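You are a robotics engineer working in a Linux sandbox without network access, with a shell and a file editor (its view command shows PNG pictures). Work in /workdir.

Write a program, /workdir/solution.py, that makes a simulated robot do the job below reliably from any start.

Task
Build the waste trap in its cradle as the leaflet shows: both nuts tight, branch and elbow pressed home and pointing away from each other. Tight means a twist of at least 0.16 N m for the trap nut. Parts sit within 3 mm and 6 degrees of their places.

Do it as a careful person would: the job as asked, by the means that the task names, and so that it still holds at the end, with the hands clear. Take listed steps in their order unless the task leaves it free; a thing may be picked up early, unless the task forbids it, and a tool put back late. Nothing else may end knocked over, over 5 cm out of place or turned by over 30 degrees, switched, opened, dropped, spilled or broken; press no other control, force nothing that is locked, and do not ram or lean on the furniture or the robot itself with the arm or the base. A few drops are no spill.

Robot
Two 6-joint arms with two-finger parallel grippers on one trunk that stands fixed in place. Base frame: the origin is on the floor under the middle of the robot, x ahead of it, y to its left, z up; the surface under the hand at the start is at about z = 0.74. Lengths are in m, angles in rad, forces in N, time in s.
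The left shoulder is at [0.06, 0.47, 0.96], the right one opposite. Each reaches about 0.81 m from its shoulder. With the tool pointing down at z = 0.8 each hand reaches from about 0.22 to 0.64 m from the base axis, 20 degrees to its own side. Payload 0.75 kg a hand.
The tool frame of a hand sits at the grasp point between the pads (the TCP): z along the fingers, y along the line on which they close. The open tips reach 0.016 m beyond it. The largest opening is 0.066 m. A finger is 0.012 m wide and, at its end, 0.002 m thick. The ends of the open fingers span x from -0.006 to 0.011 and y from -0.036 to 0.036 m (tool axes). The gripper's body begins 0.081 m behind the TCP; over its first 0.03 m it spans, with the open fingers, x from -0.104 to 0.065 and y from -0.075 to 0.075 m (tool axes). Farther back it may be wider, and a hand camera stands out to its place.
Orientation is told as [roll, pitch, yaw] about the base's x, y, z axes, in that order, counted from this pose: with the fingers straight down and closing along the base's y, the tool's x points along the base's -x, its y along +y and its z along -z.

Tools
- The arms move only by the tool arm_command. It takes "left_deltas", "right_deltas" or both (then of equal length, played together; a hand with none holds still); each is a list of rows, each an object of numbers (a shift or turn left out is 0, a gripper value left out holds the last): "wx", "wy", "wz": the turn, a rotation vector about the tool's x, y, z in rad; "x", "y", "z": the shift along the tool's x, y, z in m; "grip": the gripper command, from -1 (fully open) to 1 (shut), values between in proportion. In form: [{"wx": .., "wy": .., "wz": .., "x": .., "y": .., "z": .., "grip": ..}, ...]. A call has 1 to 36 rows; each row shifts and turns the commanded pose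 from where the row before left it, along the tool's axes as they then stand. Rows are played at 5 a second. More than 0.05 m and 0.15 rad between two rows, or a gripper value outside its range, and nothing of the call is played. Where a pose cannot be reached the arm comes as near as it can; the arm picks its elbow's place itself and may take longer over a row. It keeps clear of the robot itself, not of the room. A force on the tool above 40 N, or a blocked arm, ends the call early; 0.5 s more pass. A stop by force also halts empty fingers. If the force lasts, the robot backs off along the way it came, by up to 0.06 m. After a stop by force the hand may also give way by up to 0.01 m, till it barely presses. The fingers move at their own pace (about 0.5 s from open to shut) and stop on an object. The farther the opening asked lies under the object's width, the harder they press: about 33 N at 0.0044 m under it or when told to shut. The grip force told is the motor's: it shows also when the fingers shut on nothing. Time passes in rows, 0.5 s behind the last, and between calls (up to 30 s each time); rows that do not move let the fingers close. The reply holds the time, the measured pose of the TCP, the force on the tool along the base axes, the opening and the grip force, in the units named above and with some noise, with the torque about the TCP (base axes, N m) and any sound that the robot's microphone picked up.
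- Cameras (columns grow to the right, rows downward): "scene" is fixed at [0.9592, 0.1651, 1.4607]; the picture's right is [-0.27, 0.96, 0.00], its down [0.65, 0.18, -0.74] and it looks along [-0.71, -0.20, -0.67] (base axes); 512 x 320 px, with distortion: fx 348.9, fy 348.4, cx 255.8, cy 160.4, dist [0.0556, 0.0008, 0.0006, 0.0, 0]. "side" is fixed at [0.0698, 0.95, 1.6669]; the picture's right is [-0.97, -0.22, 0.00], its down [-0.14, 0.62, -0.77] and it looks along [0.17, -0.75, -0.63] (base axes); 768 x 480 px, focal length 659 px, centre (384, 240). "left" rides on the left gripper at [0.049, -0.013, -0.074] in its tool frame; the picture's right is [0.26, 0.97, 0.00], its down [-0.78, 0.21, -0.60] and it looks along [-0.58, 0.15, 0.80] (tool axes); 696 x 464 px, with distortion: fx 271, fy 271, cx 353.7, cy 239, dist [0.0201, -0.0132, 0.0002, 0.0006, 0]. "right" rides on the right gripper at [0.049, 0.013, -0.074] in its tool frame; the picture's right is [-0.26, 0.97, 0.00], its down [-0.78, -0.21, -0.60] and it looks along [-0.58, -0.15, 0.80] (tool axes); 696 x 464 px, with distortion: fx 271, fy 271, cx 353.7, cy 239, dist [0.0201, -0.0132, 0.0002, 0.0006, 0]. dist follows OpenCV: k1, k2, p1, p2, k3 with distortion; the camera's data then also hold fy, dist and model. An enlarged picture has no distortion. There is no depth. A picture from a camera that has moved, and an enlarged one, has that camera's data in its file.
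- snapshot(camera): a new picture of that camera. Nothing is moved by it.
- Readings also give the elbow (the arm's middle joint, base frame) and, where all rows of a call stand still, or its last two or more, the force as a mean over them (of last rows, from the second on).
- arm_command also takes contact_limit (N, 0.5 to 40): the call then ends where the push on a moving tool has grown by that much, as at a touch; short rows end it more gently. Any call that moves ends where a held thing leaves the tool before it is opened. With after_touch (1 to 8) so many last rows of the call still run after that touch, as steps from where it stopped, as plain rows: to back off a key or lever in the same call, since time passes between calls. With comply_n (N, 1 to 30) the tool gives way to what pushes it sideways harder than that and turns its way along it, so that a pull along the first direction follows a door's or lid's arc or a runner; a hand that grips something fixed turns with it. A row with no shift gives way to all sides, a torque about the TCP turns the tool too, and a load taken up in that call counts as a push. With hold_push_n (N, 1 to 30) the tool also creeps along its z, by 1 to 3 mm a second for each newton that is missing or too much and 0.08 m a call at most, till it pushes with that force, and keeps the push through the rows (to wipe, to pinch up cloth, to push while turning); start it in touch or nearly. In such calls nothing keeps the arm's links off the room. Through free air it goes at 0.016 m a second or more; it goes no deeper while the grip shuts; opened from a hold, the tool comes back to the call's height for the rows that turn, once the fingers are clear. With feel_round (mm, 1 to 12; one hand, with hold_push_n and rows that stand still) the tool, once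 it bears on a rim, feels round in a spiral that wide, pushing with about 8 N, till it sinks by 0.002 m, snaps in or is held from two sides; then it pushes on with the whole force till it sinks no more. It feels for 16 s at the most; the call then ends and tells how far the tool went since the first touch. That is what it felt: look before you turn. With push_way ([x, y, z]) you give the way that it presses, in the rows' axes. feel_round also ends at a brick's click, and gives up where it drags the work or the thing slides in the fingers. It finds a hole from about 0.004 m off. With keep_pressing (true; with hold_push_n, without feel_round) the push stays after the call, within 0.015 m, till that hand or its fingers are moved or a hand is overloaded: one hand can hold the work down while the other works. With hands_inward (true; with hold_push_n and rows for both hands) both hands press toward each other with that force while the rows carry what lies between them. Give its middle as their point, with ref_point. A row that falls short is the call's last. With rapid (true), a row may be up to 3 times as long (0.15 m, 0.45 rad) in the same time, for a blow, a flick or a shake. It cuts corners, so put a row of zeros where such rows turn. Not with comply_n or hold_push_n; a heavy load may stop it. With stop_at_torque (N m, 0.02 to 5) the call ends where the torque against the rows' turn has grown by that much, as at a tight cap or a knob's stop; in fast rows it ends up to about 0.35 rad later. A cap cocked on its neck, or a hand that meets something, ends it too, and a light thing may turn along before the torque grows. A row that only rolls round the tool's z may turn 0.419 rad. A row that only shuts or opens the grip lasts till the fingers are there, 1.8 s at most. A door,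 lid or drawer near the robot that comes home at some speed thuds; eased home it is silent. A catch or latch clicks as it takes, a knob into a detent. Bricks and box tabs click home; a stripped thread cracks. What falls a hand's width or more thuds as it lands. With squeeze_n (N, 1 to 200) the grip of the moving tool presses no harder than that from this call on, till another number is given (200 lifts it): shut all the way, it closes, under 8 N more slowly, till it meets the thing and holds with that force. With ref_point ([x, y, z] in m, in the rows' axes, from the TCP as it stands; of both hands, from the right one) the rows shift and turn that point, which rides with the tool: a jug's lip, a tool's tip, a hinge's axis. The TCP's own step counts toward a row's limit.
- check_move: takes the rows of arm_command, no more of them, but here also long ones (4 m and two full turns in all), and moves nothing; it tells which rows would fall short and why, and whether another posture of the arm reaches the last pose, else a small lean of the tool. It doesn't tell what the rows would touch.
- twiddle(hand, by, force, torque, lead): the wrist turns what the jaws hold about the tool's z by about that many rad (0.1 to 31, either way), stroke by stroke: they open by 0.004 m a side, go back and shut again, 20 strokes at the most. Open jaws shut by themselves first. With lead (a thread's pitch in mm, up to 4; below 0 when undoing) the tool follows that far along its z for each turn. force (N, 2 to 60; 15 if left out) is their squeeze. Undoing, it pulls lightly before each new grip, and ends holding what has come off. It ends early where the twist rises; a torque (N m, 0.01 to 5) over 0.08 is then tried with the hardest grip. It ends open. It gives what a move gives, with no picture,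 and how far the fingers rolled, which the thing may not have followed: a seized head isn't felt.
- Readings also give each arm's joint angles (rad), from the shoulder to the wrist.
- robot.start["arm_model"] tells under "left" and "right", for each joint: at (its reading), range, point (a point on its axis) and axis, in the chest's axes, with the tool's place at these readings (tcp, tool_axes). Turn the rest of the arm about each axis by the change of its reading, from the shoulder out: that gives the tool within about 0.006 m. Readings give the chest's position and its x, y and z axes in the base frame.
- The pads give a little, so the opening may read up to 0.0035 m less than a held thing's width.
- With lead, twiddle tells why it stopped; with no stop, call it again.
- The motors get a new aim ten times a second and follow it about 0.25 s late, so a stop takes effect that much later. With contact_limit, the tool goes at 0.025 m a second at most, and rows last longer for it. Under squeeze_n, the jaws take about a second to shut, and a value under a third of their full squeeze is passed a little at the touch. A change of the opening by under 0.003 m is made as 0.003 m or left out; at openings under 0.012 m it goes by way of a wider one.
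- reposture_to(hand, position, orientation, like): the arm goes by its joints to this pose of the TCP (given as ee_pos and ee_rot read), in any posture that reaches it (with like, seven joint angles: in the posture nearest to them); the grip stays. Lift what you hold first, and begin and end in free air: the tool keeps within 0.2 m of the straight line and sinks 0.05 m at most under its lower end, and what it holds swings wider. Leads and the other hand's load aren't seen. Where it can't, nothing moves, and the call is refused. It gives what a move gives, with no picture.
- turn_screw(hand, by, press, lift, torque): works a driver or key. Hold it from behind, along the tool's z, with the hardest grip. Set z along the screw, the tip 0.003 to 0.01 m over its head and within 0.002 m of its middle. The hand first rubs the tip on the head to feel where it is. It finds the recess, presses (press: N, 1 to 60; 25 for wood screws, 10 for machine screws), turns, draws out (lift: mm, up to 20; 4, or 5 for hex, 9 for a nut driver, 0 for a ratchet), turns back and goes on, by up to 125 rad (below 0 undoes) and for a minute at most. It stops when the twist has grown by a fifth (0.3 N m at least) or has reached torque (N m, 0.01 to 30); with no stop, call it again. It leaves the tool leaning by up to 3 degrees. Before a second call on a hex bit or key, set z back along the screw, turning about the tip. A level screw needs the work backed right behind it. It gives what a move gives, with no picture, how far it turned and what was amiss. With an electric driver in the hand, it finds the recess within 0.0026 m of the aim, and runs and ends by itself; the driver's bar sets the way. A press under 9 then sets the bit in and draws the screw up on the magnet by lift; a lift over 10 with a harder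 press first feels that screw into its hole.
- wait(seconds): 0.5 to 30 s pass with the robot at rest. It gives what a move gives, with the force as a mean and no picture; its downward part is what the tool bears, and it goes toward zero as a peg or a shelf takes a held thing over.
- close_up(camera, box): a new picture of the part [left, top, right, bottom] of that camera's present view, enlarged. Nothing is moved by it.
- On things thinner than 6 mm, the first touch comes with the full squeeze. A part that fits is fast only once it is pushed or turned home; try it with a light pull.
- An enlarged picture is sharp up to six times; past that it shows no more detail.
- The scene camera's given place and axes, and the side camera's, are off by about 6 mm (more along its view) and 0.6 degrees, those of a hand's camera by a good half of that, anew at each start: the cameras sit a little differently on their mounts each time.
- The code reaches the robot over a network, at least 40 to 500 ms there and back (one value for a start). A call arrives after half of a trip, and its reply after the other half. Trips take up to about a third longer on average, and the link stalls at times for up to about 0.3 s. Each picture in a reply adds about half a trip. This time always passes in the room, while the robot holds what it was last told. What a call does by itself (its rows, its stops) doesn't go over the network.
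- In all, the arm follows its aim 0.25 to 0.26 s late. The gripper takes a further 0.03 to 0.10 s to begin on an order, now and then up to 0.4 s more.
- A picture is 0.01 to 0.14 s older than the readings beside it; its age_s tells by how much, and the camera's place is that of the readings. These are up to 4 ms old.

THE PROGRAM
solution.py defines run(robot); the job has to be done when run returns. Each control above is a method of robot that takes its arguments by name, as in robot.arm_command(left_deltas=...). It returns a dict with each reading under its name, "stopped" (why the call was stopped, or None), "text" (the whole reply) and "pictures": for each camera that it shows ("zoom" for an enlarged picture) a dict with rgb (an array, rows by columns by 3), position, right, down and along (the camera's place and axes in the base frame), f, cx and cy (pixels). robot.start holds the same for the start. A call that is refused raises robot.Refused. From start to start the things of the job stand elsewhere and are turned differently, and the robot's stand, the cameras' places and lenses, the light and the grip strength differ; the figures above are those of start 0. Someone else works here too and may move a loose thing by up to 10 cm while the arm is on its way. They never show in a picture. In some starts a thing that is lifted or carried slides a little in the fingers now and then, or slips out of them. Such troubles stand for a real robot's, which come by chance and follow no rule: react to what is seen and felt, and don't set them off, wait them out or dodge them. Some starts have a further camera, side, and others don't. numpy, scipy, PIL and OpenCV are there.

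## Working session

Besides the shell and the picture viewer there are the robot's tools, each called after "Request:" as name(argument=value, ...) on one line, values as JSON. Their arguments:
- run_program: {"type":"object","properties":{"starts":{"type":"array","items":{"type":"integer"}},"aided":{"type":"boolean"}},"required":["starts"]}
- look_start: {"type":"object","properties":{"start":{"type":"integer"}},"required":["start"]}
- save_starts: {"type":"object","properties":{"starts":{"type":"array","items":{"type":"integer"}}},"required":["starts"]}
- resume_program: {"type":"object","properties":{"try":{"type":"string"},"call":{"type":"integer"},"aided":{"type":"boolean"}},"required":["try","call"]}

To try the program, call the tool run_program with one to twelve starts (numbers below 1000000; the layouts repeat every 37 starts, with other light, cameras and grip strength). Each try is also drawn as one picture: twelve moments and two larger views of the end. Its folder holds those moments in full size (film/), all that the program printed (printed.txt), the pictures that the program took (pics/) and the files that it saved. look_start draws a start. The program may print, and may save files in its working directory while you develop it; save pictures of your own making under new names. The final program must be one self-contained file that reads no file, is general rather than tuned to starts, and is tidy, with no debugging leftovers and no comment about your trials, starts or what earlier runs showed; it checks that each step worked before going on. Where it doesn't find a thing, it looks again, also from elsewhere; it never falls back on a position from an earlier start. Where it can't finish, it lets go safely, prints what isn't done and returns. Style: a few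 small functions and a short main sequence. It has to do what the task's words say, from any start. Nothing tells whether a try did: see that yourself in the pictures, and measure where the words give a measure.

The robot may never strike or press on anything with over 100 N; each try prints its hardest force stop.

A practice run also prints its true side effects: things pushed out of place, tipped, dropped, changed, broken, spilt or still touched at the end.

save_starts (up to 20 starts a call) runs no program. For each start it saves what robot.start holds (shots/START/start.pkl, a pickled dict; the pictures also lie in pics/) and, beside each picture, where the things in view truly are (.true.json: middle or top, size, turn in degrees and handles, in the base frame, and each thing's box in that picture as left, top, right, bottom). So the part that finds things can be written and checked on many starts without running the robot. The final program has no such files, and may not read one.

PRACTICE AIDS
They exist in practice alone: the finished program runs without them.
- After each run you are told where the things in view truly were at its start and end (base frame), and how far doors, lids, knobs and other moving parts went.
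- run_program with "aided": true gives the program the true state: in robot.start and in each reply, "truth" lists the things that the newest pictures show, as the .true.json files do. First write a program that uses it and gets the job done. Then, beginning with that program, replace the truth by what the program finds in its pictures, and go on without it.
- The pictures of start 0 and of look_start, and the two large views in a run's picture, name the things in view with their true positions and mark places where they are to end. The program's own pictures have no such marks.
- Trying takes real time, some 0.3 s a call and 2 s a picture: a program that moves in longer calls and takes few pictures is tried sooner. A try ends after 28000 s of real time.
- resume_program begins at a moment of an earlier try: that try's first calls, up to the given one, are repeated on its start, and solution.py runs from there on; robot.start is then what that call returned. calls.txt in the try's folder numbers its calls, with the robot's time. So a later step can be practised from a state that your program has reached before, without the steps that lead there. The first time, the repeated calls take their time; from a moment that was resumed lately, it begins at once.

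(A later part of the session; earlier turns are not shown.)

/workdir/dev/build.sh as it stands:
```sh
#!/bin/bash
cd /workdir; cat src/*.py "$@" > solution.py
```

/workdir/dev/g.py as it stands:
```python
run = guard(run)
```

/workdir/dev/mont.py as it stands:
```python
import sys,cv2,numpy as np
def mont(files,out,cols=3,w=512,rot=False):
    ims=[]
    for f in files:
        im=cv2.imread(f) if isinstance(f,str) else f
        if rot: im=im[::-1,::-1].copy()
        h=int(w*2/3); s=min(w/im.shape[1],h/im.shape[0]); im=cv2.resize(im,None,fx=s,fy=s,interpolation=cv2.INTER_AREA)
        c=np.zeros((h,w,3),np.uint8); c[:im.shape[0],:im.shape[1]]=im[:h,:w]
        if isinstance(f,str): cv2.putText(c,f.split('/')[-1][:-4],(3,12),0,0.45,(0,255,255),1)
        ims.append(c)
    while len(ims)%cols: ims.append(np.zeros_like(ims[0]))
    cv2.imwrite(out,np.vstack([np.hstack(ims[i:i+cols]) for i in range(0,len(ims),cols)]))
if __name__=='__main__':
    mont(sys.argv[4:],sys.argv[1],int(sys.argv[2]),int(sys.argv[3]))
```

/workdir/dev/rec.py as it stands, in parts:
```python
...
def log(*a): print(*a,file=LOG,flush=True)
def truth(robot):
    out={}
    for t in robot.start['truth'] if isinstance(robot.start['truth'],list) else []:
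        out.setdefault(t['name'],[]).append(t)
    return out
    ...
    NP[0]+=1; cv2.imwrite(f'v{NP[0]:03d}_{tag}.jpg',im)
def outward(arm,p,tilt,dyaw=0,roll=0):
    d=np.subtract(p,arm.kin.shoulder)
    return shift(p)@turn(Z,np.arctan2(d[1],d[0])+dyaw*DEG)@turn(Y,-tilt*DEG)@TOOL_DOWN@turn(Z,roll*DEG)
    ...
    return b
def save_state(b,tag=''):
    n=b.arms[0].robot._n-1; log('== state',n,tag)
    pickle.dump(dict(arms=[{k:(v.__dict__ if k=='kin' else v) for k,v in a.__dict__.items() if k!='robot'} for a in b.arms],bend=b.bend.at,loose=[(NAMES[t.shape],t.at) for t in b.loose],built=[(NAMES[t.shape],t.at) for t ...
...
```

```bash
cd /workdir && python3 - <<'E'
s=open('dev/rec.py').read()
a=s.index('def outward('); b=s.index('def save_state')
s=s[:a]+s[b:]
a=s.index('def truth('); b=s.index('NP=[0]')
s=s[:a]+s[b:]
open('dev/rec.py','w').write(s)
E
dev/build.sh dev/rec.py dev/g.py; python3 -m pyflakes solution.py 2>&1 | head; for n in 0 1 2 3; do echo "-- $n"; grep -v '^bend' runs/029_start$n/log.txt | head -14 | cut -c1-200; done
```

```text
python3.13: No module named pyflakes
-- 0
find bend 0.7821865606178711 0.8375634517766497 [0.41 0.02 0.85]
fingers [-0.22 -0.14 -5.82] 16.74823184004314
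fingers [ 1.64 -1.13  2.74] 14.136379042711468
calib [ 20.72  -3.78  -5.94 -66.05 -11.43  22.22 -17.43   1.06  -0.86  29.4  -10.03 -25.12 404.46  -1.07 864.99   5.43] 0.6500501804017134
calib [ 21.25  -3.87  -6.1  -66.01 -11.27  21.81 -17.57   0.8   -0.96  29.05 -10.89 -26.42 404.73  -0.89 865.1    6.36] 0.6374482382689032
blue [16.51  6.49]
== state 33 calibrated
identify False [0.3  0.15 0.78] [('washer', np.float64(0.73)), ('washer', np.float64(0.73))]
identify False [0.47 0.21 0.78] [('long', np.float64(0.83)), ('long', np.float64(0.83)), ('elbow', np.float64(0.35)), ('elbow', np.float64(0.35))]
relook washer True 0.82 [ 1.88  0.64 -1.38] [295.69 149.2  770.69]
Traceback (most recent call last):
  File "solution.py", line 1359, in run
    try: f(robot)
         ~^^^^^^^
-- 1
find bend 0.49390919515026876 0.59 [ 0.41 -0.    0.85]
find bend 0.43292108401549495 0.7822445561139029 [0.37 0.1  0.87]
find bend 0.3771057887182939 0.78719723183391 [0.38 0.1  0.88]
find bend 0.5111938035919237 0.7953410981697171 [ 0.39 -0.    0.85]
find bend 0.7661396738777099 0.7606112054329371 [ 0.41 -0.    0.86]
fingers [1.37 1.96 3.33] 15.802639666672423
fingers [-0.79 -1.97 -1.22] 14.8165560491864
calib [-12.65   2.44  -5.04  27.25 -20.08 -37.63 -21.59  -3.14  -9.68  43.41  22.01   8.81 401.6   -0.66 866.03 -19.68] 0.6198494128245589
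blue [16.55  6.26]
== state 41 calibrated
identify False [0.3  0.15 0.78] [('washer', np.float64(0.75)), ('washer', np.float64(0.75))]
identify False [0.3  0.07 0.78] [('elbow', np.float64(0.22)), ('long', np.float64(0.18)), ('long', np.float64(0.15)), ('branch', np.float64(0.15))]
identify True [0.3  0.07 0.78] [('branch', np.float64(0.66)), ('branch', np.float64(0.66)), ('branch', np.float64(0.66)), ('branch', np.float64(0.63))]
identify False [0.43 0.17 0.78] [('long', np.float64(0.85)), ('long', np.float64(0.85)), ('short', np.float64(0.37)), ('elbow', np.float64(0.34))]
-- 2
find bend 0.3782490030864043 0.26653696498054474 [ 0.54 -0.19  0.87]
find bend 0.30344190393873804 0.25321100917431194 [ 0.5  -0.19  0.87]
find bend 0.232798142384412 1.0 [ 0.68 -0.13  0.87]
find bend 0.37128605048599606 0.22508591065292097 [ 0.52 -0.21  0.87]
find bend 0.4508794061873308 0.9469320066334992 [ 0.4  -0.06  0.87]
find bend 0.6405570839315226 0.6811594202898551 [ 0.38 -0.14  0.86]
find bend 0.7563179441463994 0.7374392220421394 [ 0.39 -0.15  0.86]
fingers [-0.07  2.47  2.15] 34.97641070307284
fingers [ 1.76  0.74 -0.21] 14.193004513671891
calib [ -12.6     1.84  -10.62   14.31   -0.26  -18.14   22.05    0.8    -0.84  -51.17    1.46  -47.08  397.2  -150.75  865.     -2.1 ] 0.9370989426500759
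calib [ -12.24    1.64  -11.01   14.56   -0.03  -19.09   21.92    0.89   -2.1   -51.42    0.98  -48.58  397.52 -150.65  865.27   -0.89] 0.9209023327880665
blue [19.56  7.24]
== state 45 calibrated
identify False [ 0.28 -0.    0.78] [('washer', np.float64(0.7)), ('washer', np.float64(0.7))]
-- 3
find bend 0.8413787431908666 1.0 [ 0.55 -0.04  0.85]
fingers [ 4.51  1.76 -3.72] 11.72652436701693
fingers [-0.55 -3.74  2.98] 25.12147652257612
calib [-15.36   3.93 -11.76   4.58 -41.81  -6.7   15.2    0.56  -0.67 -62.19  -2.56   7.95 552.5  -56.54 864.8  -14.68] 0.9255673419157605
calib [-15.21   3.83 -11.49   4.43 -41.86  -5.97  14.99   0.82  -0.86 -61.35  -2.52   8.15 552.5  -56.47 864.77 -15.3 ] 0.8978118641806745
blue [19.28  6.01]
== state 33 calibrated
identify False [0.45 0.1  0.78] [('washer', np.float64(0.75)), ('washer', np.float64(0.75))]
identify False [0.49 0.19 0.78] [('nut', np.float64(0.63)), ('nut', np.float64(0.63)), ('elbow', np.float64(0.28)), ('elbow', np.float64(0.28))]
identify True [0.49 0.19 0.78] [('nut', np.float64(0.66)), ('nut', np.float64(0.66)), ('nut', np.float64(0.65)), ('nut', np.float64(0.65))]
relook washer True 0.85 [ 5.06 -3.42 -0.87] [447.84  93.85 772.06]
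Traceback (most recent call last):
  File "solution.py", line 1359, in run
    try: f(robot)
```

Request:
run_program(starts=[0,1,2,4])

```text
start 0: the program ran to its end; ended at 834 s after 625 calls; force stops 0; side effects: none; picture: runs/030_start0/film.png
truly, at the start (base frame, m): long pipe middle [0.421, 0.192, 0.81], turned -56.0 degrees; sealing washer middle [0.29, 0.15, 0.771], turned -90.0 degrees; short pipe middle [0.231, -0.214, 0.794], turned 109.0 degrees; sealing washer middle [0.29, -0.15, 0.771], turned -90.0 degrees; trap nut middle [0.261, 0.258, 0.769], turned 30.0 degrees; appliance branch middle [0.224, 0.03, 0.777], turned 43.0 degrees; trap nut middle [0.488, -0.234, 0.769], turned -174.0 degrees; outlet elbow middle [0.327, -0.232, 0.782], turned 158.0 degrees; trap bend middle [0.4, 0.0, 0.811], turned -90.0 degrees; waste trap board middle [0.36, 0.0, 0.782], turned -90.0 degrees; leaflet middle [0.686, -0.085, 0.873], turned -96.0 degrees
truly, at the end (base frame, m): long pipe middle [0.4, 0.044, 0.885], turned -67.0 degrees; sealing washer middle [0.4, 0.044, 0.866], turned -71.0 degrees; short pipe middle [0.4, -0.046, 0.869], turned 177.0 degrees; sealing washer middle [0.399, -0.045, 0.866], turned -91.0 degrees; trap nut middle [0.4, 0.045, 0.863], turned 172.0 degrees; appliance branch middle [0.223, 0.03, 0.778], turned 43.0 degrees; trap nut middle [0.399, -0.045, 0.863], turned 82.0 degrees; outlet elbow middle [0.326, -0.232, 0.782], turned 158.0 degrees
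trouble washer the fingers did not close on it
trouble washer the fingers did not close on it

start 1: the program ran to its end; ended at 972 s after 710 calls; force stops 0; side effects: none; picture: runs/030_start1/film.png
truly, at the start (base frame, m): long pipe middle [0.394, 0.16, 0.81], turned -110.0 degrees; sealing washer middle [0.29, 0.15, 0.771], turned -90.0 degrees; short pipe middle [0.504, 0.056, 0.794], turned -111.0 degrees; sealing washer middle [0.29, -0.15, 0.771], turned -90.0 degrees; trap nut middle [0.245, 0.349, 0.769], turned 100.0 degrees; appliance branch middle [0.308, 0.07, 0.777], turned 176.0 degrees; trap nut middle [0.223, -0.244, 0.769], turned -68.0 degrees; outlet elbow middle [0.457, -0.222, 0.78], turned -61.0 degrees; trap bend middle [0.4, 0.0, 0.811], turned -90.0 degrees; waste trap board middle [0.36, 0.0, 0.782], turned -90.0 degrees; leaflet middle [0.693, 0.031, 0.873], turned -100.0 degrees
truly, at the end (base frame, m): long pipe middle [0.401, 0.045, 0.885], turned -64.0 degrees; sealing washer middle [0.401, 0.045, 0.866], turned -107.0 degrees; short pipe middle [0.4, -0.044, 0.869], turned -23.0 degrees; sealing washer middle [0.4, -0.044, 0.866], turned -146.0 degrees; trap nut middle [0.4, 0.045, 0.863], turned 103.0 degrees; appliance branch middle [0.308, 0.07, 0.777], turned 175.0 degrees; trap nut middle [0.4, -0.045, 0.863], turned -169.0 degrees; outlet elbow middle [0.457, -0.222, 0.78], turned -61.0 degrees
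trouble washer the fingers did not close on it
trouble washer it has slipped out of the fingers
trouble washer stopped (right hand): the held thing left the tool; the commanded pose is now the measured one
solution.py:1048: RuntimeWarning: invalid value encountered in arccos
  log('plan', NAMES[thing.shape], grasp.arm.name, 'cost %.1f' % -merit, 'pitch %.0f' % (np.arctan2(-grasp.at[2, 0], -grasp.at[2, 2]) / DEG), 'lean %.0f' % (np.arccos(-(thing.at @ grasp.at)[2, 2]) / DEG), apply(grasp.at, PAD) * 1e3, grasp.wrist)

start 2: the program ran to its end; ended at 606 s after 506 calls; force stops 0; side effects: none; picture: runs/030_start2/film.png
truly, at the start (base frame, m): long pipe middle [0.219, 0.097, 0.81], turned -103.0 degrees; sealing washer middle [0.29, 0.0, 0.771], turned -90.0 degrees; short pipe middle [0.379, -0.488, 0.794], turned -12.0 degrees; sealing washer middle [0.29, -0.3, 0.771], turned -90.0 degrees; trap nut middle [0.273, 0.215, 0.763], turned 51.0 degrees; appliance branch middle [0.4, 0.185, 0.777], turned 170.0 degrees; trap nut middle [0.509, -0.174, 0.769], turned 7.0 degrees; outlet elbow middle [0.598, -0.478, 0.762], turned 10.0 degrees; trap bend middle [0.4, -0.15, 0.811], turned -90.0 degrees; waste trap board middle [0.36, -0.15, 0.782], turned -90.0 degrees; leaflet middle [0.671, -0.111, 0.873], turned -95.0 degrees
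truly, at the end (base frame, m): long pipe middle [0.4, -0.105, 0.885], turned -108.0 degrees; sealing washer middle [0.4, -0.104, 0.935], turned -83.0 degrees; short pipe middle [0.401, -0.195, 0.869], turned -7.0 degrees; sealing washer middle [0.401, -0.194, 0.866], turned 124.0 degrees; trap nut middle [0.424, 0.068, 0.769], turned 22.0 degrees; appliance branch middle [0.4, 0.185, 0.777], turned 170.0 degrees; trap nut middle [0.398, -0.01, 0.769], turned 91.0 degrees; outlet elbow middle [0.598, -0.478, 0.762], turned 10.0 degrees; trap bend middle [0.401, -0.149, 0.811], turned -90.0 degrees; waste trap board middle [0.36, -0.15, 0.782], turned -90.0 degrees; leaflet middle [0.671, -0.111, 0.873], turned -95.0 degrees
trouble washer the fingers did not close on it
trouble washer the fingers did not close on it
trouble nut it does not find its seat
trouble nut it does not sit right
trouble nut no hand can take it to its seat
trouble nut no hand can take it to its seat
trouble nut no hand can take it to its seat
trouble nut no hand can take it to its seat

start 4: the program ran to its end; ended at 421 s after 349 calls; force stops 0; side effects: none; picture: runs/030_start4/film.png
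truly, at the start (base frame, m): long pipe middle [0.488, 0.338, 0.81], turned -84.0 degrees; sealing washer middle [0.29, 0.2, 0.771], turned -90.0 degrees; short pipe middle [0.286, -0.285, 0.794], turned -31.0 degrees; sealing washer middle [0.29, -0.1, 0.771], turned -90.0 degrees; trap nut middle [0.267, 0.098, 0.769], turned -82.0 degrees; appliance branch middle [0.373, 0.178, 0.777], turned 120.0 degrees; trap nut middle [0.337, -0.184, 0.769], turned -6.0 degrees; outlet elbow middle [0.484, 0.053, 0.782], turned -115.0 degrees; trap bend middle [0.4, 0.05, 0.811], turned -90.0 degrees; waste trap board middle [0.36, 0.05, 0.782], turned -90.0 degrees; leaflet middle [0.682, 0.007, 0.873], turned -85.0 degrees
truly, at the end (base frame, m): long pipe middle [0.4, 0.095, 0.885], turned -92.0 degrees; sealing washer middle [0.29, 0.2, 0.771], turned -90.0 degrees; short pipe middle [0.311, 0.021, 0.794], turned 101.0 degrees; sealing washer middle [0.29, -0.1, 0.771], turned -90.0 degrees; trap nut middle [0.267, 0.098, 0.769], turned -82.0 degrees; appliance branch middle [0.373, 0.178, 0.777], turned 120.0 degrees; trap nut middle [0.337, -0.184, 0.769], turned -6.0 degrees; outlet elbow middle [0.484, 0.053, 0.782], turned -115.0 degrees; trap bend middle [0.4, 0.05, 0.811], turned -90.0 degrees; waste trap board middle [0.36, 0.05, 0.782], turned -90.0 degrees; leaflet middle [0.682, 0.007, 0.873], turned -85.0 degrees
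trouble short it does not find its seat
trouble short it does not find its seat
trouble short no hand can take it to its seat
trouble short no hand can take it to its seat
trouble short no hand can take it to its seat
trouble short no hand can take it to its seat
```

```bash
cd /workdir; grep "== state" runs/030_start0/log.txt runs/030_start1/log.txt | cut -d: -f2 | tr '\n' ' '; echo; awk '/plan short/{f=1} f' runs/030_start4/log.txt | head -48 | cut -c1-150
```

```text
== state 33 calibrated == state 139 pipes == state 218 washer == state 252 washer == state 292 nut == state 443 tight == state 473 nut == state 622 tight == state 36 calibrated == state 153 pipes == state 325 washer == state 353 washer == state 387 nut == state 532 tight == state 560 nut == state 707 tight 
plan short right cost 0.6 pitch 22 lean 23 [ 0.  0. 53.] 1
relook short True 0.83 [-1.52  1.47 -0.49] [ 288.32 -282.98  795.95]
relook short True 0.84 [0.43 0.22 0.54] [ 288.75 -282.76  796.48]
relook short True 0.84 [ 0.4  -0.79 -0.8 ] [ 289.15 -283.55  795.69]
  miss [-0.88 -0.91  2.92]
relook short True 0.84 [-0.05  0.44  0.11] [ 289.1  -283.11  795.79]
  miss [ 0.72 -0.94  0.77]
shut t 176.2 tcp [ 290.46 -283.31  819.25] lead [  2. -20.   6. -13.  -3.  11.] F [5.3, 6.3, 0.4] M [-0.07, 0.07, -0.09] gap 0.0388 28.9 
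relook short True 0.84 [-0.08 -0.39 -0.21] [ 289.02 -283.51  795.59]
  load 0.84 gap 0.0388 [ 0.1  -0.03 -0.04] [-0.01 -0.53]
carry [0.] [1] lean 23
  base 0.44 [ 6.96  3.96 -6.33] [-1.91  0.53]
  load 0.78 gap 0.0388 [-0.06  0.14  0.36] [0.66 0.8 ]
lower [-11.53  -7.35  18.25] [  1.  -4. -20.   0.   4.  -4.]
  base 0.46 [ 4.   -0.11 -5.87] [ 0.44 -0.05]
  load 0.80 gap 0.0388 [ 0.11  0.12 -0.13] [-0.03  0.22]
lower [-4.85  1.35 12.17] [ -4.  -4.  -2.  -4. -11.   1.]
  base 0.47 [-0.53  0.52  3.44] [-3.06 -0.78]
  load 0.78 gap 0.0388 [ 1.35 -0.39 -0.89] [ 1.   -0.35]
lower [-2.04  2.76  9.46] [-9.  7.  7.  7. -5.  1.]
  base 0.49 [-0.38  0.05 -3.01] [-0.43 -0.53]
  load 0.79 gap 0.0388 [ 0.19 -0.12 -0.04] [-0.09 -0.55]
lower [-2.22  2.94 12.22] [ -4. -21.   0.  -4.   0.   4.]
  base 0.48 [ 0.29  0.26 -0.62] [ 0.25 -0.49]
  load 0.79 gap 0.0388 [ 1.18 -0.3  -0.59] [ 1.11 -0.53]
lower [-2.05  2.87 12.44] [-10.  11.  10.  -1.  -4.   1.]
  base 0.53 [ 0.57 -0.5   0.72] [-0.47 -0.72]
  load 0.78 gap 0.0388 [ 0.38 -0.12  0.09] [ 0.09 -0.85]
lower [-1.34  2.77 12.21] [-5. -6. -2.  1.  6. -0.]
  base 0.51 [ 0.7  -1.25 -1.05] [-1.04 -0.81]
  load 0.79 gap 0.0388 [ 1.04 -0.18 -0.69] [ 1.03 -0.6 ]
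lower [-1.59  2.74 12.82] [-6. 19.  2.  1. -2. -3.]
  base 0.52 [-0.6   0.76  0.64] [-1.65 -1.14]
  load 0.80 gap 0.0388 [ 1.54 -0.32 -0.82] [ 1.62 -0.51]
lower [-0.85  2.77 12.42] [-6. 24. 14.  7. -6.  2.]
  base 0.51 [ 0.42 -0.36  0.83] [-2.61 -1.63]
  load 0.81 gap 0.0388 [ 0.24 -0.05 -0.16] [-0.01 -0.78]
lower [-0.58  2.91 13.33] [ -2. -10.  14.  -0.  -5.   6.]
  base 0.48 [-0.38  0.05 -0.3 ] [-1.2  -1.33]
  load 0.82 gap 0.0388 [ 1.43 -0.26 -1.15] [ 1.45 -0.5 ]
lower [-0.93  2.99 11.81] [-4. 23. 13.  5. -2.  7.]
  base 0.49 [-0.29  0.63 -3.5 ] [-4.9  -2.66]
  load 0.83 gap 0.0388 [ 0.18  0.02 -0.04] [-0.18 -0.82]
lower [ 0.82  2.03 17.7 ] [ -5. -12.  14.   4.  -4.   3.]
  base 0.46 [ 0.42 -0.16 -0.34] [-5.66 -3.  ]
  load 0.81 gap 0.0388 [ 2.   -0.34 -1.56] [ 1.75 -0.68]
lower [ 0.    2.06 18.84] [-3. 32. 13. 17. -5.  2.]
  base 0.49 [-0.65 -0.12 -0.87] [-6.49 -3.19]
```

```bash
cd /workdir && awk '/plan washer/{f=1} f' runs/030_start0/log.txt | grep -v "^identify" | head -60 | cut -c1-190; grep -h "^stroke" runs/030_start0/log.txt | cut -c1-120
```

```text
plan washer left cost 1.2 pitch 15 lean 15 [22.2  -0.2  15.64] 1
relook washer True 0.89 [ 0.81 -0.47  1.03] [296.16 148.77 772.51]
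relook washer True 0.91 [0.4  0.32 0.28] [296.56 149.09 772.79]
relook washer True 0.91 [ 0.08 -0.38  0.11] [296.64 148.71 772.89]
  miss [-1.26 -0.76  9.18]
relook washer True 0.90 [-0.95  0.8  -0.5 ] [295.69 149.51 772.39]
  miss [1.14 0.05 2.4 ]
relook washer True 0.92 [ 0.29 -0.07  0.05] [295.98 149.44 772.44]
  miss [0.73 0.37 1.29]
relook washer True 0.91 [-0.1  -0.33 -0.05] [295.87 149.1  772.39]
  miss [0.47 0.67 1.26]
relook washer True 0.91 [ 0.2  -0.44  0.77] [296.07 148.66 773.16]
  miss [-0.52  1.7   1.38]
relook washer True 0.92 [ 0.54  0.25 -0.05] [296.61 148.91 773.11]
  miss [-1.27  1.95  2.18]
relook washer True 0.90 [-0.29  0.13 -0.18] [296.32 149.04 772.93]
  miss [-0.05 -0.69  2.68]
relook washer True 0.91 [-0.62  0.53 -0.39] [295.7  149.57 772.54]
  miss [-1.89 -3.11  3.21]
relook washer True 0.90 [ 0.71 -0.12 -0.11] [296.41 149.46 772.43]
shut t 194.4 tcp [314.74 142.9  794.25] lead [ -5. -22.  -3.   1.  -2.   0.] F [2.7, -3.1, -4.2] M [-0.03, -0.17, 0.01] gap 0.0 25.9 
TROUBLE washer the fingers did not close on it
relook washer True 0.82 [-1.47 -0.55 -0.4 ] [294.94 148.91 772.03]
plan washer left cost 1.2 pitch 7 lean 7 [21.2   6.66 15.42] 1
relook washer True 0.84 [ 0.06 -1.41  0.44] [295.   147.5  772.46]
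relook washer True 0.90 [-0.34  0.35  0.1 ] [294.66 147.85 772.56]
relook washer True 0.90 [-0.32  0.16  0.1 ] [294.34 148.01 772.67]
  miss [1.21 0.75 7.01]
relook washer True 0.90 [-0.1  -0.16  0.07] [294.24 147.85 772.73]
  miss [-0.44  0.14  0.62]
shut t 214.2 tcp [316.55 149.09 790.52] lead [ -1. -25.  -0.   0.   2.  -0.] F [4.0, -4.8, -0.9] M [0.27, 0.07, -0.07] gap 0.0 23.1 
TROUBLE washer the fingers did not close on it
relook washer True 0.81 [ 0.64 -1.86 -0.79] [294.88 145.99 771.94]
plan washer left cost 1.2 pitch 15 lean 15 [21.49  5.56 15.64] 1
relook washer True 0.89 [0.13 0.39 0.36] [295.02 146.37 772.3 ]
relook washer True 0.91 [ 0.02 -0.06  0.05] [295.03 146.31 772.35]
relook washer True 0.92 [0.37 0.09 0.51] [295.41 146.41 772.85]
  miss [ 0.89 -0.75  7.82]
relook washer True 0.91 [ 0.18  0.3  -0.09] [295.59 146.71 772.77]
  miss [ 5.12 -4.18  4.01]
relook washer True 0.90 [ 0.33 -0.17  0.05] [295.91 146.54 772.82]
  miss [-0.97  1.14  0.67]
shut t 235.2 tcp [315.42 146.24 790.84] lead [ -1. -25.   3.  -4.  -5.  -2.] F [4.9, -5.6, -1.5] M [0.24, 0.19, -0.17] gap 0.0022 32.8 
relook washer True 0.93 [-1.38  0.52 -0.06] [294.53 147.05 772.76]
  load 0.92 gap 0.0022 [ 0.04 -0.01  0.09] [-0.36  0.29]
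carry [0.] [1] lean 16
  base 0.80 [0.18 1.34 1.41] [-0.02 -0.1 ]
  load 0.93 gap 0.0022 [ 0.14 -0.03  0.11] [ 0.32 -0.6 ]
lower [-1.98 -0.01 17.5 ] [  0.  -7.   4.  -2. -10.   4.]
  base 0.83 [-0.49  0.12 -0.94] [ 0.01 -0.6 ]
  load 0.93 gap 0.0022 [0.03 0.01 0.01] [ 0.01 -0.09]
lower [0.05 1.22 5.46] [  2. -42.   3.  -3.  -7.   2.]
  base 0.79 [-0.06  0.99  0.03] [ 0.06 -0.99]
  load 0.94 gap 0.0022 [ 0.05  0.01 -0.03] [-0.11 -0.  ]
lower [0.5  0.66 2.01] [  1. -23.   4.  -5.  -9.   2.]
  base 0.88 [ 0.5  -1.8  -0.07] [-0.09 -0.18]
  load 0.94 gap 0.0022 [-0.01 -0.08 -0.33] [0.49 0.48]
lower [ 0.59 -0.05 -2.01] [ -0. -23.  10.  -4. -11.   4.]
SEAT washer 0.80 [ 0.23 -0.43 -0.63] [2.22 0.63]
== state 218 washer
stroke left 90.0 lean 30 1.126482018682056
stroke 0 [0.02 0.19 0.18 0.24 0.18 0.24] 0.0543 [-11.6, 10.7, 0.8]
stroke 1 [0.05 0.12 0.13 0.17 0.25 0.22] 0.0543 [-12.1, 7.9, 1.4]
stroke 2 [0.07 0.09 0.2  0.2  0.25 0.3 ] 0.054 [-11.8, 7.9, 0.4]
stroke 3 [0.06 0.11 0.17 0.22 0.24 0.25] 0.054 [-11.9, 9.4, 0.4]
stroke 4 [0.04 0.12 0.15 0.17 0.26 0.24] 0.0543 [-13.7, 11.9, -1.0]
stroke 5 [0.06 0.07 0.11 0.16 0.23 0.21] 0.0543 [-9.2, 10.1, 2.2]
stroke 6 [0.04 0.12 0.16 0.25 0.23 0.21] 0.054 [-13.1, 9.5, 0.9]
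stroke 7 [0.02 0.12 0.16 0.18 0.26 0.27] 0.054 [-12.2, 11.8, 0.4]
stroke 8 [0.08 0.16 0.21 0.27 0.28 0.23] 0.054 [-12.1, 10.9, -0.6]
stroke 9 [0.04 0.12 0.18 0.26 0.23 0.22] 0.0543 [-13.7, 10.0, 0.4]
stroke 10 [0.03 0.13 0.14 0.18 0.25 0.22] 0.0543 [-13.3, 8.7, 0.4]
stroke 11 [0.05 0.11 0.19 0.17 0.3  0.52] 0.0543 [-12.6, 11.7, 0.4]
stroke right 90.0 lean 22 0.7928083874425753
stroke 0 [0.13 0.05 0.07 0.08 0.1  0.16] 0.0543 [-7.3, -11.2, 0.6]
stroke 1 [0.13 0.04 0.03 0.12 0.13 0.17] 0.0543 [-6.5, -12.1, 0.5]
stroke 2 [0.08 0.04 0.01 0.09 0.13 0.15] 0.0543 [-8.6, -13.5, 0.4]
stroke 3 [0.09 0.04 0.11 0.15 0.1  0.16] 0.0538 [-6.4, -9.7, -0.3]
stroke 4 [0.13 0.07 0.01 0.12 0.14 0.15] 0.054 [-7.4, -11.9, 0.6]
stroke 5 [0.13 0.09 0.02 0.06 0.12 0.2 ] 0.0538 [-6.9, -12.0, 2.4]
stroke 6 [0.1  0.07 0.06 0.06 0.13 0.16] 0.054 [-9.4, -14.9, 0.6]
stroke 7 [0.09 0.07 0.04 0.03 0.15 0.18] 0.0543 [-8.6, -14.8, 1.9]
stroke 8 [0.09 0.04 0.03 0.08 0.15 0.15] 0.054 [-7.2, -10.7, 1.5]
stroke 9 [0.11 0.02 0.06 0.13 0.11 0.16] 0.054 [-7.1, -9.9, -0.4]
stroke 10 [0.1  0.04 0.09 0.11 0.16 0.16] 0.054 [-5.2, -9.9, -1.3]
stroke 11 [ 0.15  0.06  0.06 -0.06  0.25  0.44] 0.0543 [-5.4, -11.4, 1.0]
```

```bash
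cd /workdir && ls -l --time-style=full-iso solution.py runs/030_start*/log.txt runs/030_start0/calls.txt runs/030_start0/film.png| cut -c30-; ls runs/030_start0 | wc -l; ls runs/030_start0/pics | wc -l; head -5 runs/030_start0/calls.txt; cut -d' ' -f2- runs/030_start0/calls.txt | grep -o "close_up\|arm_command\|reposture_to" | sort | uniq -c; ls runs/030_start4 | tr '\n' ' ' | cut -c1-1500
```

```text
384 1970-01-01 00:00:00.000000000 +0000 runs/030_start0/calls.txt
094 1970-01-01 00:00:00.000000000 +0000 runs/030_start0/film.png
287 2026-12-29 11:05:55.537811231 +0000 runs/030_start0/log.txt
369 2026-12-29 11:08:06.907894519 +0000 runs/030_start1/log.txt
074 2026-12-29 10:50:46.247648512 +0000 runs/030_start2/log.txt
408 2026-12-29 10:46:58.887658723 +0000 runs/030_start4/log.txt
853 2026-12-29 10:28:09.643709436 +0000 solution.py
164
340
1 1.9 s reposture_to
2 3.5 s reposture_to
3 3.5 s close_up
4 4.4 s close_up
5 5.7 s reposture_to
    384 arm_command
    166 close_up
     75 reposture_to
calls.txt film film.png log.txt pics printed.txt solution.py state33.pkl v001_bend.jpg v002_wide.jpg v003_ident.jpg v004_ident.jpg v005_ident.jpg v006_ident.jpg v007_relook.jpg v008_wide.jpg v009_ident.jpg v010_relook.jpg v011_relook.jpg v012_wide.jpg v013_wide.jpg v014_ident.jpg v015_ident.jpg v016_wide.jpg v017_wide.jpg v018_wide.jpg v019_relook.jpg v020_wide.jpg v021_ident.jpg v022_relook.jpg v023_wide.jpg v024_ident.jpg v025_wide.jpg v026_wide.jpg v027_wide.jpg v028_ident.jpg v029_relook.jpg v030_relook.jpg v031_relook.jpg v032_relook.jpg v033_relook.jpg v034_sight.jpg v035_sight.jpg v036_sight.jpg v037_sight.jpg v038_sight.jpg v039_sight.jpg v040_sight.jpg v041_sight.jpg v042_sight.jpg v043_sight.jpg v044_sight.jpg v045_sight.jpg v046_sight.jpg v047_sight.jpg v048_sight.jpg v049_sight.jpg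 v050_sight.jpg v051_seat.jpg v052_relook.jpg v053_relook.jpg v054_relook.jpg v055_relook.jpg v056_relook.jpg v057_relook.jpg v058_sight.jpg v059_sight.jpg v060_sight.jpg v061_sight.jpg v062_sight.jpg v063_sight.jpg v064_sight.jpg v065_sight.jpg v066_sight.jpg v067_sight.jpg v068_sight.jpg v069_sight.jpg v070_sight.jpg v071_sight.jpg v072_sight.jpg v073_sight.jpg v074_sight.jpg v075_sight.jpg v076_sight.jpg v077_sight.jpg v078_sight.jpg v079_sight.jpg v080_sight.jpg v081_sight.jpg v082_sight.jpg v083_sight.jpg v084_sight.jpg v085_sight.jpg v086_sight.jpg v087_sight.jpg v088_sight.jpg v089_wide.jpg v090_ident.jpg v091_relook.jpg v092_relook.jpg v093_relook.jpg v094_relook.jpg v095_relook.
```

```bash
cd /workdir && python3 - <<'E'
import glob,os
fs=sorted(glob.glob('runs/030_start0/v*.jpg')); t0=os.path.getmtime(fs[0])
print(len(fs), ' '.join(f"{os.path.basename(f)[1:4]}{os.path.basename(f)[5:7]}:{os.path.getmtime(f)-t0:.0f}" for f in fs[::4]))
E
python3 dev/mont.py /tmp/m.png 3 520 runs/030_start4/v026_wide.jpg runs/030_start4/v034_sight.jpg runs/030_start4/v035_sight.jpg runs/030_start4/v038_sight.jpg runs/030_start4/v044_sight.jpg runs/030_start4/v051_seat.jpg; grep -n "SEAT\|TROUBLE" runs/030_start4/log.txt; grep "^bend\|calib\|find" runs/030_start4/log.txt | cut -c1-160
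```

```text
149 001be:0 005re:93 009id:125 013re:149 017id:172 021wi:199 025re:225 029si:246 033si:273 037re:296 041re:324 045si:356 049se:389 053re:417 057re:431 061re:445 065re:488 069re:526 073re:542 077si:571 081re:606 085re:626 089re:644 093si:667 097re:692 101si:719 105si:739 109si:757 113nu:791 117nu:1012 121nu:1225 125re:1460 129re:1476 133si:1501 137nu:1530 141nu:1719 145nu:1963 149nu:2193
96:SEAT long 0.82 [-0.09 -0.12 -1.09] [0.73 0.72]
199:TROUBLE short it does not find its seat
304:TROUBLE short it does not find its seat
314:TROUBLE short no hand can take it to its seat
317:TROUBLE short no hand can take it to its seat
320:TROUBLE short no hand can take it to its seat
323:TROUBLE short no hand can take it to its seat
find bend 0.7811989009812161 0.9414715719063546 [0.4  0.05 0.86]
bend 0.7659115025132892 [ 0.95  2.2  -3.89]
bend 0.8318647973507846 [-7.22 -3.96  5.63]
bend 0.75025438275893 [ 2.29 -0.57  1.36]
bend 0.7029861561291627 [-1.31 -1.66  0.47]
bend 0.737143621932155 [-0.14  1.32 -2.15]
bend 0.7635647006420488 [-0.09  0.18 -0.68]
bend 0.748326393039149 [  1.94 -12.78  -8.63]
bend 0.7360023081343383 [-3.95 -0.5   4.2 ]
bend 0.7967525856473242 [-2.14  2.    0.55]
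bend 0.7030995484495751 [ 1.3   1.01 -0.  ]
bend 0.7836176678970859 [-0.79 -0.29 -0.57]
calib [ -8.75   1.51  -1.33  32.96  -4.23  41.58  13.91   0.19  -7.1  -14.81 -16.57   5.94 400.85  51.17 865.38  -4.01] 0.7573752471522933
bend 0.7511124145953527 [ 0.05 -0.11 -0.21]
calib [ -8.52   1.3   -1.31  32.94  -4.08  41.99  13.75   0.01  -7.04 -14.32 -17.2    5.56 400.93  51.27 865.48  -4.21] 0.7341075788654785
== state 33 calibrated
TROUBLE short it does not find its seat
TROUBLE short it does not find its seat
```

View /tmp/m.png

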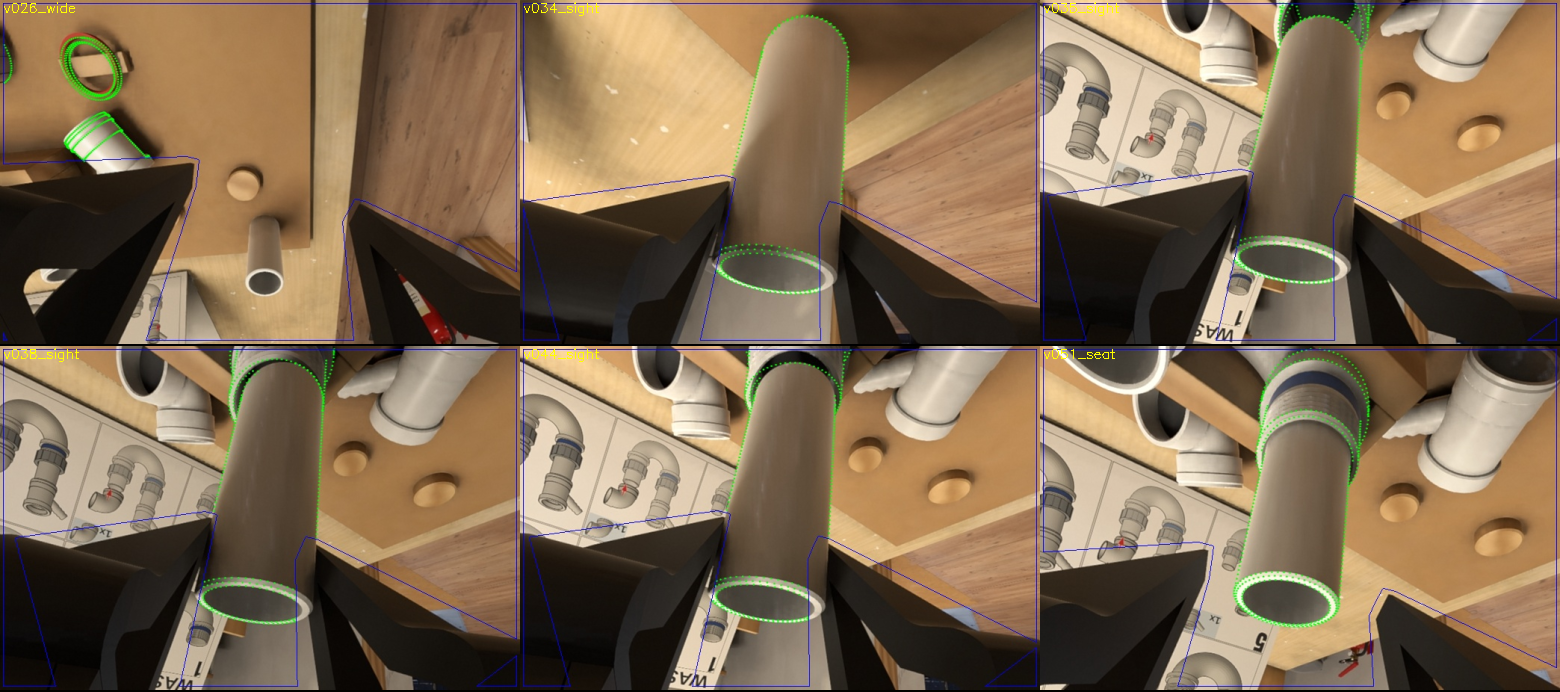

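```bash
cd /workdir && ls runs/030_start0/v0[5-7]*.jpg | sed 's/.*v//' | tr '\n' ' '; R=runs/030_start0; python3 dev/mont.py /tmp/m.png 3 520 $R/v054_*.jpg $R/v056_*.jpg $R/v062_*.jpg $R/v063_*.jpg $R/v069_*.jpg $R/v077_*.jpg
```

```text
050_relook.jpg 051_relook.jpg 052_relook.jpg 053_relook.jpg 054_relook.jpg 055_relook.jpg 056_relook.jpg 057_relook.jpg 058_relook.jpg 059_relook.jpg 060_relook.jpg 061_relook.jpg 062_relook.jpg 063_relook.jpg 064_relook.jpg 065_relook.jpg 066_relook.jpg 067_relook.jpg 068_relook.jpg 069_relook.jpg 070_relook.jpg 071_relook.jpg 072_relook.jpg 073_relook.jpg 074_sight.jpg 075_sight.jpg 076_sight.jpg 077_sight.jpg 078_sight.jpg 079_seat.jpg 
```

View /tmp/m.png

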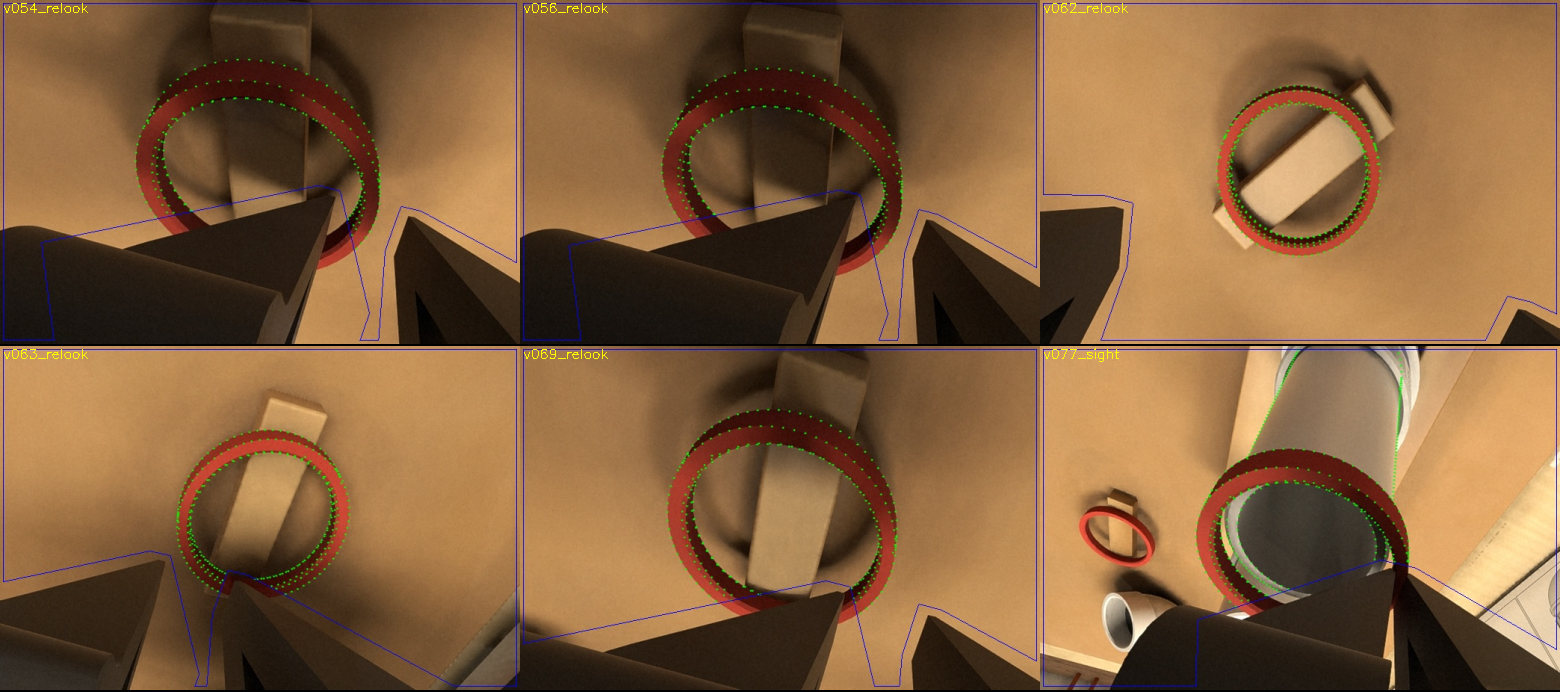

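```bash
cd /workdir && for n in 1 2; do echo "--- $n"; awk '/plan washer/{f=1} f' runs/030_start$n/log.txt | grep "^plan\|miss\|shut\|lower\|SEAT\|TROUBLE\|STOP" | cut -c1-130 | sed 's/ F \[.*gap/ gap/' | awk '/plan nut/{c++} c<1' | awk '{printf "%s%s", $0, (/miss/?"":"\n")}' | tr -s ' '; done; ls runs/030_start2/*seat*
```

```text
--- 1
plan washer left cost 1.3 pitch 15 lean 15 [-22.2 -0.2 15.64] 1
 miss [ 1.96 -0.53 8.45] miss [ 7.36 -2.59 3.4 ] miss [2.11 1.43 1.86] miss [-1. 1.73 2.4 ] miss [-1.64 1.28 2.55] miss [-2.02 2.04 3.17] miss [-0.8 -0.19 3.26] miss [ 3.21 -1.47 3.22]shut t 220.8 tcp [271.61 144.88 795.09] lead [ 3. -29. -2. -3. 3. 3.] gap 0.0 22
TROUBLE washer the fingers did not close on it
plan washer left cost 1.4 pitch 7 lean 8 [-22.2 -0.94 15.42] 1
 miss [-0.29 0.36 8.6 ] miss [ 5.75 -3.67 3.3 ] miss [2.01 0.25 1.18] miss [1.62 1.98 1.13] miss [ 0.18 -0.1 1.53] miss [-1. -0.74 1.55] miss [ 0.49 -0. 1.49] miss [1.74 0.26 1.29]shut t 254.4 tcp [270.64 149.24 792.18] lead [ 2. -25. -0. -1. 4. -7.] gap 0.0016 30
STOP stopped in row 3 (left hand): the held thing left the tool; the commanded pose is now the measured one ["left joints allow a 
TROUBLE washer it has slipped out of the fingers
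plan washer right cost 0.6 pitch 22 lean 22 [21.7 4.8 15.7] 1
 miss [-0.77 0.35 7.96] miss [0.52 0.62 1.95] miss [ 0.41 -0.82 1.4 ] miss [-0.67 -1.39 1.29] miss [-0.84 -1.33 1.27] miss [ 1.24 -0.31 1.21] miss [-0.96 -0.51 1.3 ] miss [ 0.17 -1.01 2.03]shut t 292.1 tcp [ 312.62 -147.49 793.06] lead [ 2. -20. -6. 8. -6. -7.] gap 0.0
TROUBLE washer stopped (right hand): the held thing left the tool; the commanded pose is now the measured one
plan washer left cost 1.6 pitch 7 lean 8 [22.2 -0.94 15.42] 1
 miss [0.99 0.64 6.06] miss [ 1.03 -0.94 2.03] miss [-1.21 -0.15 -0.12]shut t 354.5 tcp [317.17 150.1 790.49] lead [ -6. -28. 0. 3. 0. -7.] gap 0.0016 3
lower [ 0.05 -0.61 11.04] [ 2. -19. 9. -4. -12. 4.]
lower [-0.94 0.88 4.6 ] [ 2. -3. -20. -6. 6. 5.]
lower [-0.09 -1.32 4.44] [ 4. -23. -3. -6. -9. 5.]
lower [1.3 0.35 3.33] [ 5. -21. -4. -7. -3. 6.]
lower [ 0.87 -0.11 2.53] [ 2. -21. -2. -2. -2. -0.]
lower [ 0.15 0.34 -3.13] [ -2. -21. -4. -1. 1. -3.]
SEAT washer 0.83 [-1.59 -0.49 -1.74] [ 2.53 10.86]
plan washer right cost 2.1 pitch -0 lean nan [ -1.2 -22.2 15.2] 1
 miss [-1.39 -0.42 6.77] miss [-0.83 -0.62 0.69]shut t 395.1 tcp [ 309.48 -113.84 780.01] lead [ 1. -19. -2. 1. 1. 2.] gap 0.0029
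lower [-1.71 -2.4 19.3 ] [-0. -5. 4. 0. -5. 1.]
lower [-0.8 -0.27 4.61] [-3. -7. 1. 2. -4. -2.]
lower [-0.55 1.01 -6.29] [ -2. -21. 2. 4. -2. -3.]
SEAT washer 0.79 [ 0.74 0.73 -1.58] [ 5.66 -9.06]
--- 2
plan washer right cost 0.9 pitch 7 lean 8 [-22.2 -0.94 15.42] 1
 miss [1.82 0.01 5.64] miss [ 0.29 -0.14 -0.98] miss [ 0.3 -0.32 -1.15] miss [ 0.44 0.03 -1.11] miss [ 1.4 0.22 -1.08] miss [1.77 0.2 0.42]shut t 233.4 tcp [265.2 -1.24 792.93] lead [ 0. -22. -14. -0. 6. 2.] gap 0.0 25.
TROUBLE washer the fingers did not close on it
plan washer right cost 0.9 pitch 7 lean 8 [21.2 6.66 15.42] 1
 miss [-1.92 1.58 8.52] miss [6.15 2.01 2.41] miss [-0.11 0.62 -0.15]shut t 261.7 tcp [310.32 4.91 790.7 ] lead [ 2. -23. -5. -1. -1. 2.] gap 0.0031
lower [-2.67 0.81 0.8 ] [ -4. -49. 11. 8. -12. -3.]
lower [-0.06 -0.07 0.64] [ -2. -25. 3. 4. -5. -4.]
lower [ 0.78 0.42 -2.94] [ -2. -27. 6. 2. -1. -7.]
SEAT washer 0.55 [ 0.44 1.57 66.91] [11.31 -3.1 ]
plan washer right cost 1.6 pitch 7 lean 8 [-22.2 -0.94 15.42] 1
 miss [0.14 0.3 6.99] miss [-1.89 -0.48 2.08] miss [-0.49 0.65 0.69]shut t 295.9 tcp [ 266.09 -304.15 790.42] lead [ -5. -24. -0. 4. 1. -7.] gap 0.0 
TROUBLE washer the fingers did not close on it
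plan washer right cost 2.6 pitch -0 lean 0 [10.06 19.83 15.2 ] 1
 miss [0.88 0.44 7.83] miss [-2.78 -0.52 1.34] miss [ 0.9 -0.87 1.15] miss [ 2.04 -0.29 0.64]shut t 323.6 tcp [ 303.53 -227.12 779.97] lead [ -0. -25. -3. 3. 6. 0.] gap 0.003
lower [-0.42 -0.47 20.68] [-3. -5. 6. 4. -6. -5.]
lower [-0.05 0.1 3.77] [-2. -3. 1. 3. 1. -1.]
lower [ 0.79 -0.38 -1.6 ] [ -0. -23. 6. 0. -6. 3.]
lower [ 0.25 -0.22 -4.01] [ 2. -19. 10. -1. -5. 0.]
SEAT washer 0.87 [ 0.06 0.41 -0.64] [ 4.29 -3.72]
runs/030_start2/v047_seat.jpg
runs/030_start2/v060_seat.jpg
runs/030_start2/v083_seat.jpg
runs/030_start2/v105_seat.jpg
runs/030_start2/v162_seat.jpg
```

```bash
cd /workdir && R=runs/030_start4; python3 dev/mont.py /tmp/m.png 3 520 $R/v059_*.jpg $R/v060_*.jpg $R/v063_*.jpg $R/v070_*.jpg $R/v100_*.jpg $R/v105_*.jpg
```

```text
(no output)
```

View /tmp/m.png

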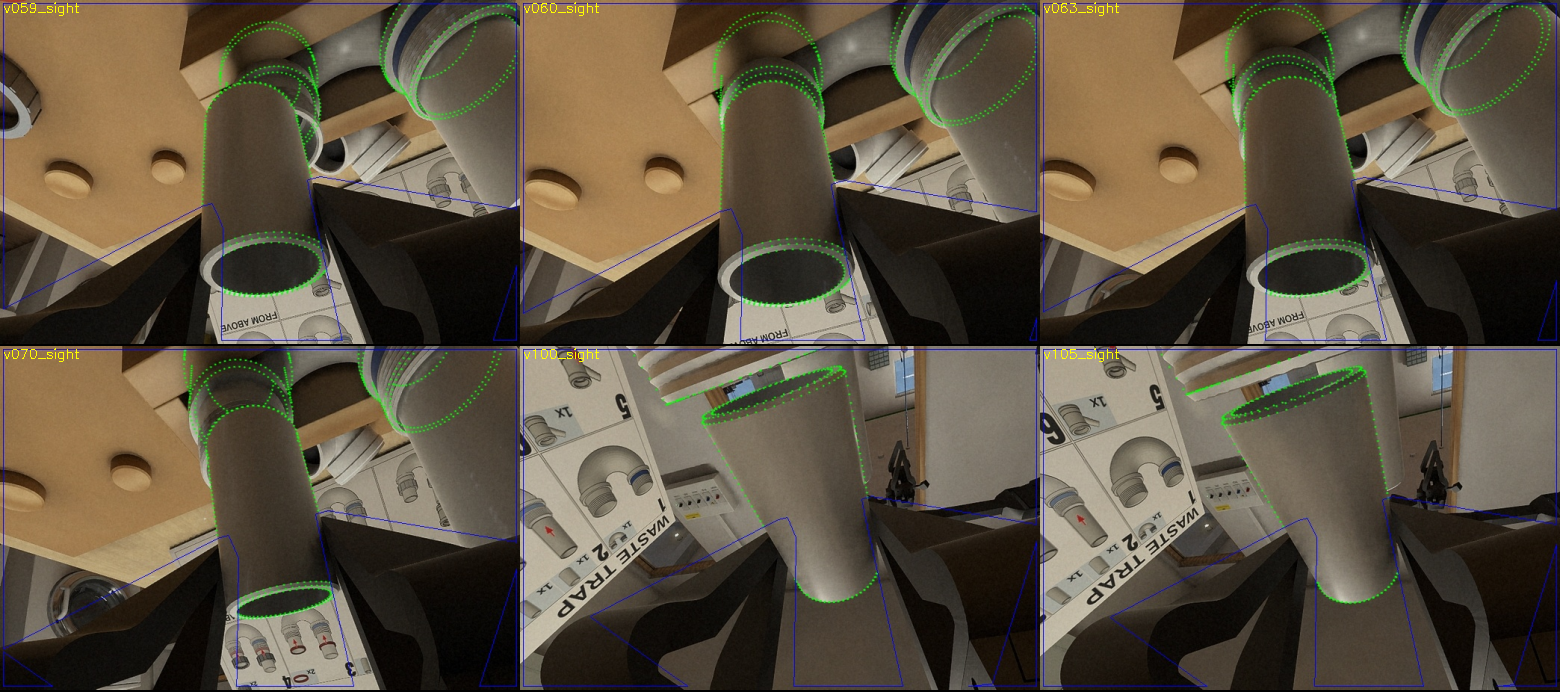

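```bash
cd /workdir && R=runs/030_start4; ls $R/pics | sed -n '120,135p' | tr '\n' ' '; cat $R/pics/$(ls $R/pics | grep zoom.json | sed -n 63p); du -sh runs; df -h . | tail -1; python3 - <<'E'
import cv2,glob,numpy as np
ref=cv2.imread(glob.glob('/workdir/runs/030_start4/v059_*')[0]).astype(int)
fs=sorted(glob.glob('/workdir/runs/030_start4/pics/*zoom.png'))
d=[np.abs(cv2.imread(f).astype(int)-ref).mean() if cv2.imread(f).shape==ref.shape else 99 for f in fs]
i=int(np.argmin(d)); print(fs[i])
ims=[np.clip(cv2.imread(fs[j]).astype(float)*1.8,0,255).astype('uint8')[:300,150:] for j in (i,i+1)]
cv2.imwrite('/tmp/m.png',cv2.resize(np.hstack(ims),None,fx=1.4,fy=1.4))
E
```

```text
134_zoom.png 136_zoom.json 136_zoom.png 138_zoom.json 138_zoom.png 140_zoom.json 140_zoom.png 143_zoom.json 143_zoom.png 145_zoom.json 145_zoom.png 147_zoom.json 147_zoom.png 149_zoom.json 149_zoom.png 151_zoom.json {"position": [0.3299, 0.0548, 0.9987], "right": [-0.586, 0.7935, -0.1642], "down": [0.2674, 0.3807, 0.8852], "along": [0.7649, 0.4749, -0.4352], "f": 358.4, "cx": 320.4, "cy": 318.6, "age_s": 0.035}1.3G	runs
/dev/vda        252G  3.0G   79G   4% /
/workdir/runs/030_start4/pics/185_zoom.png
```

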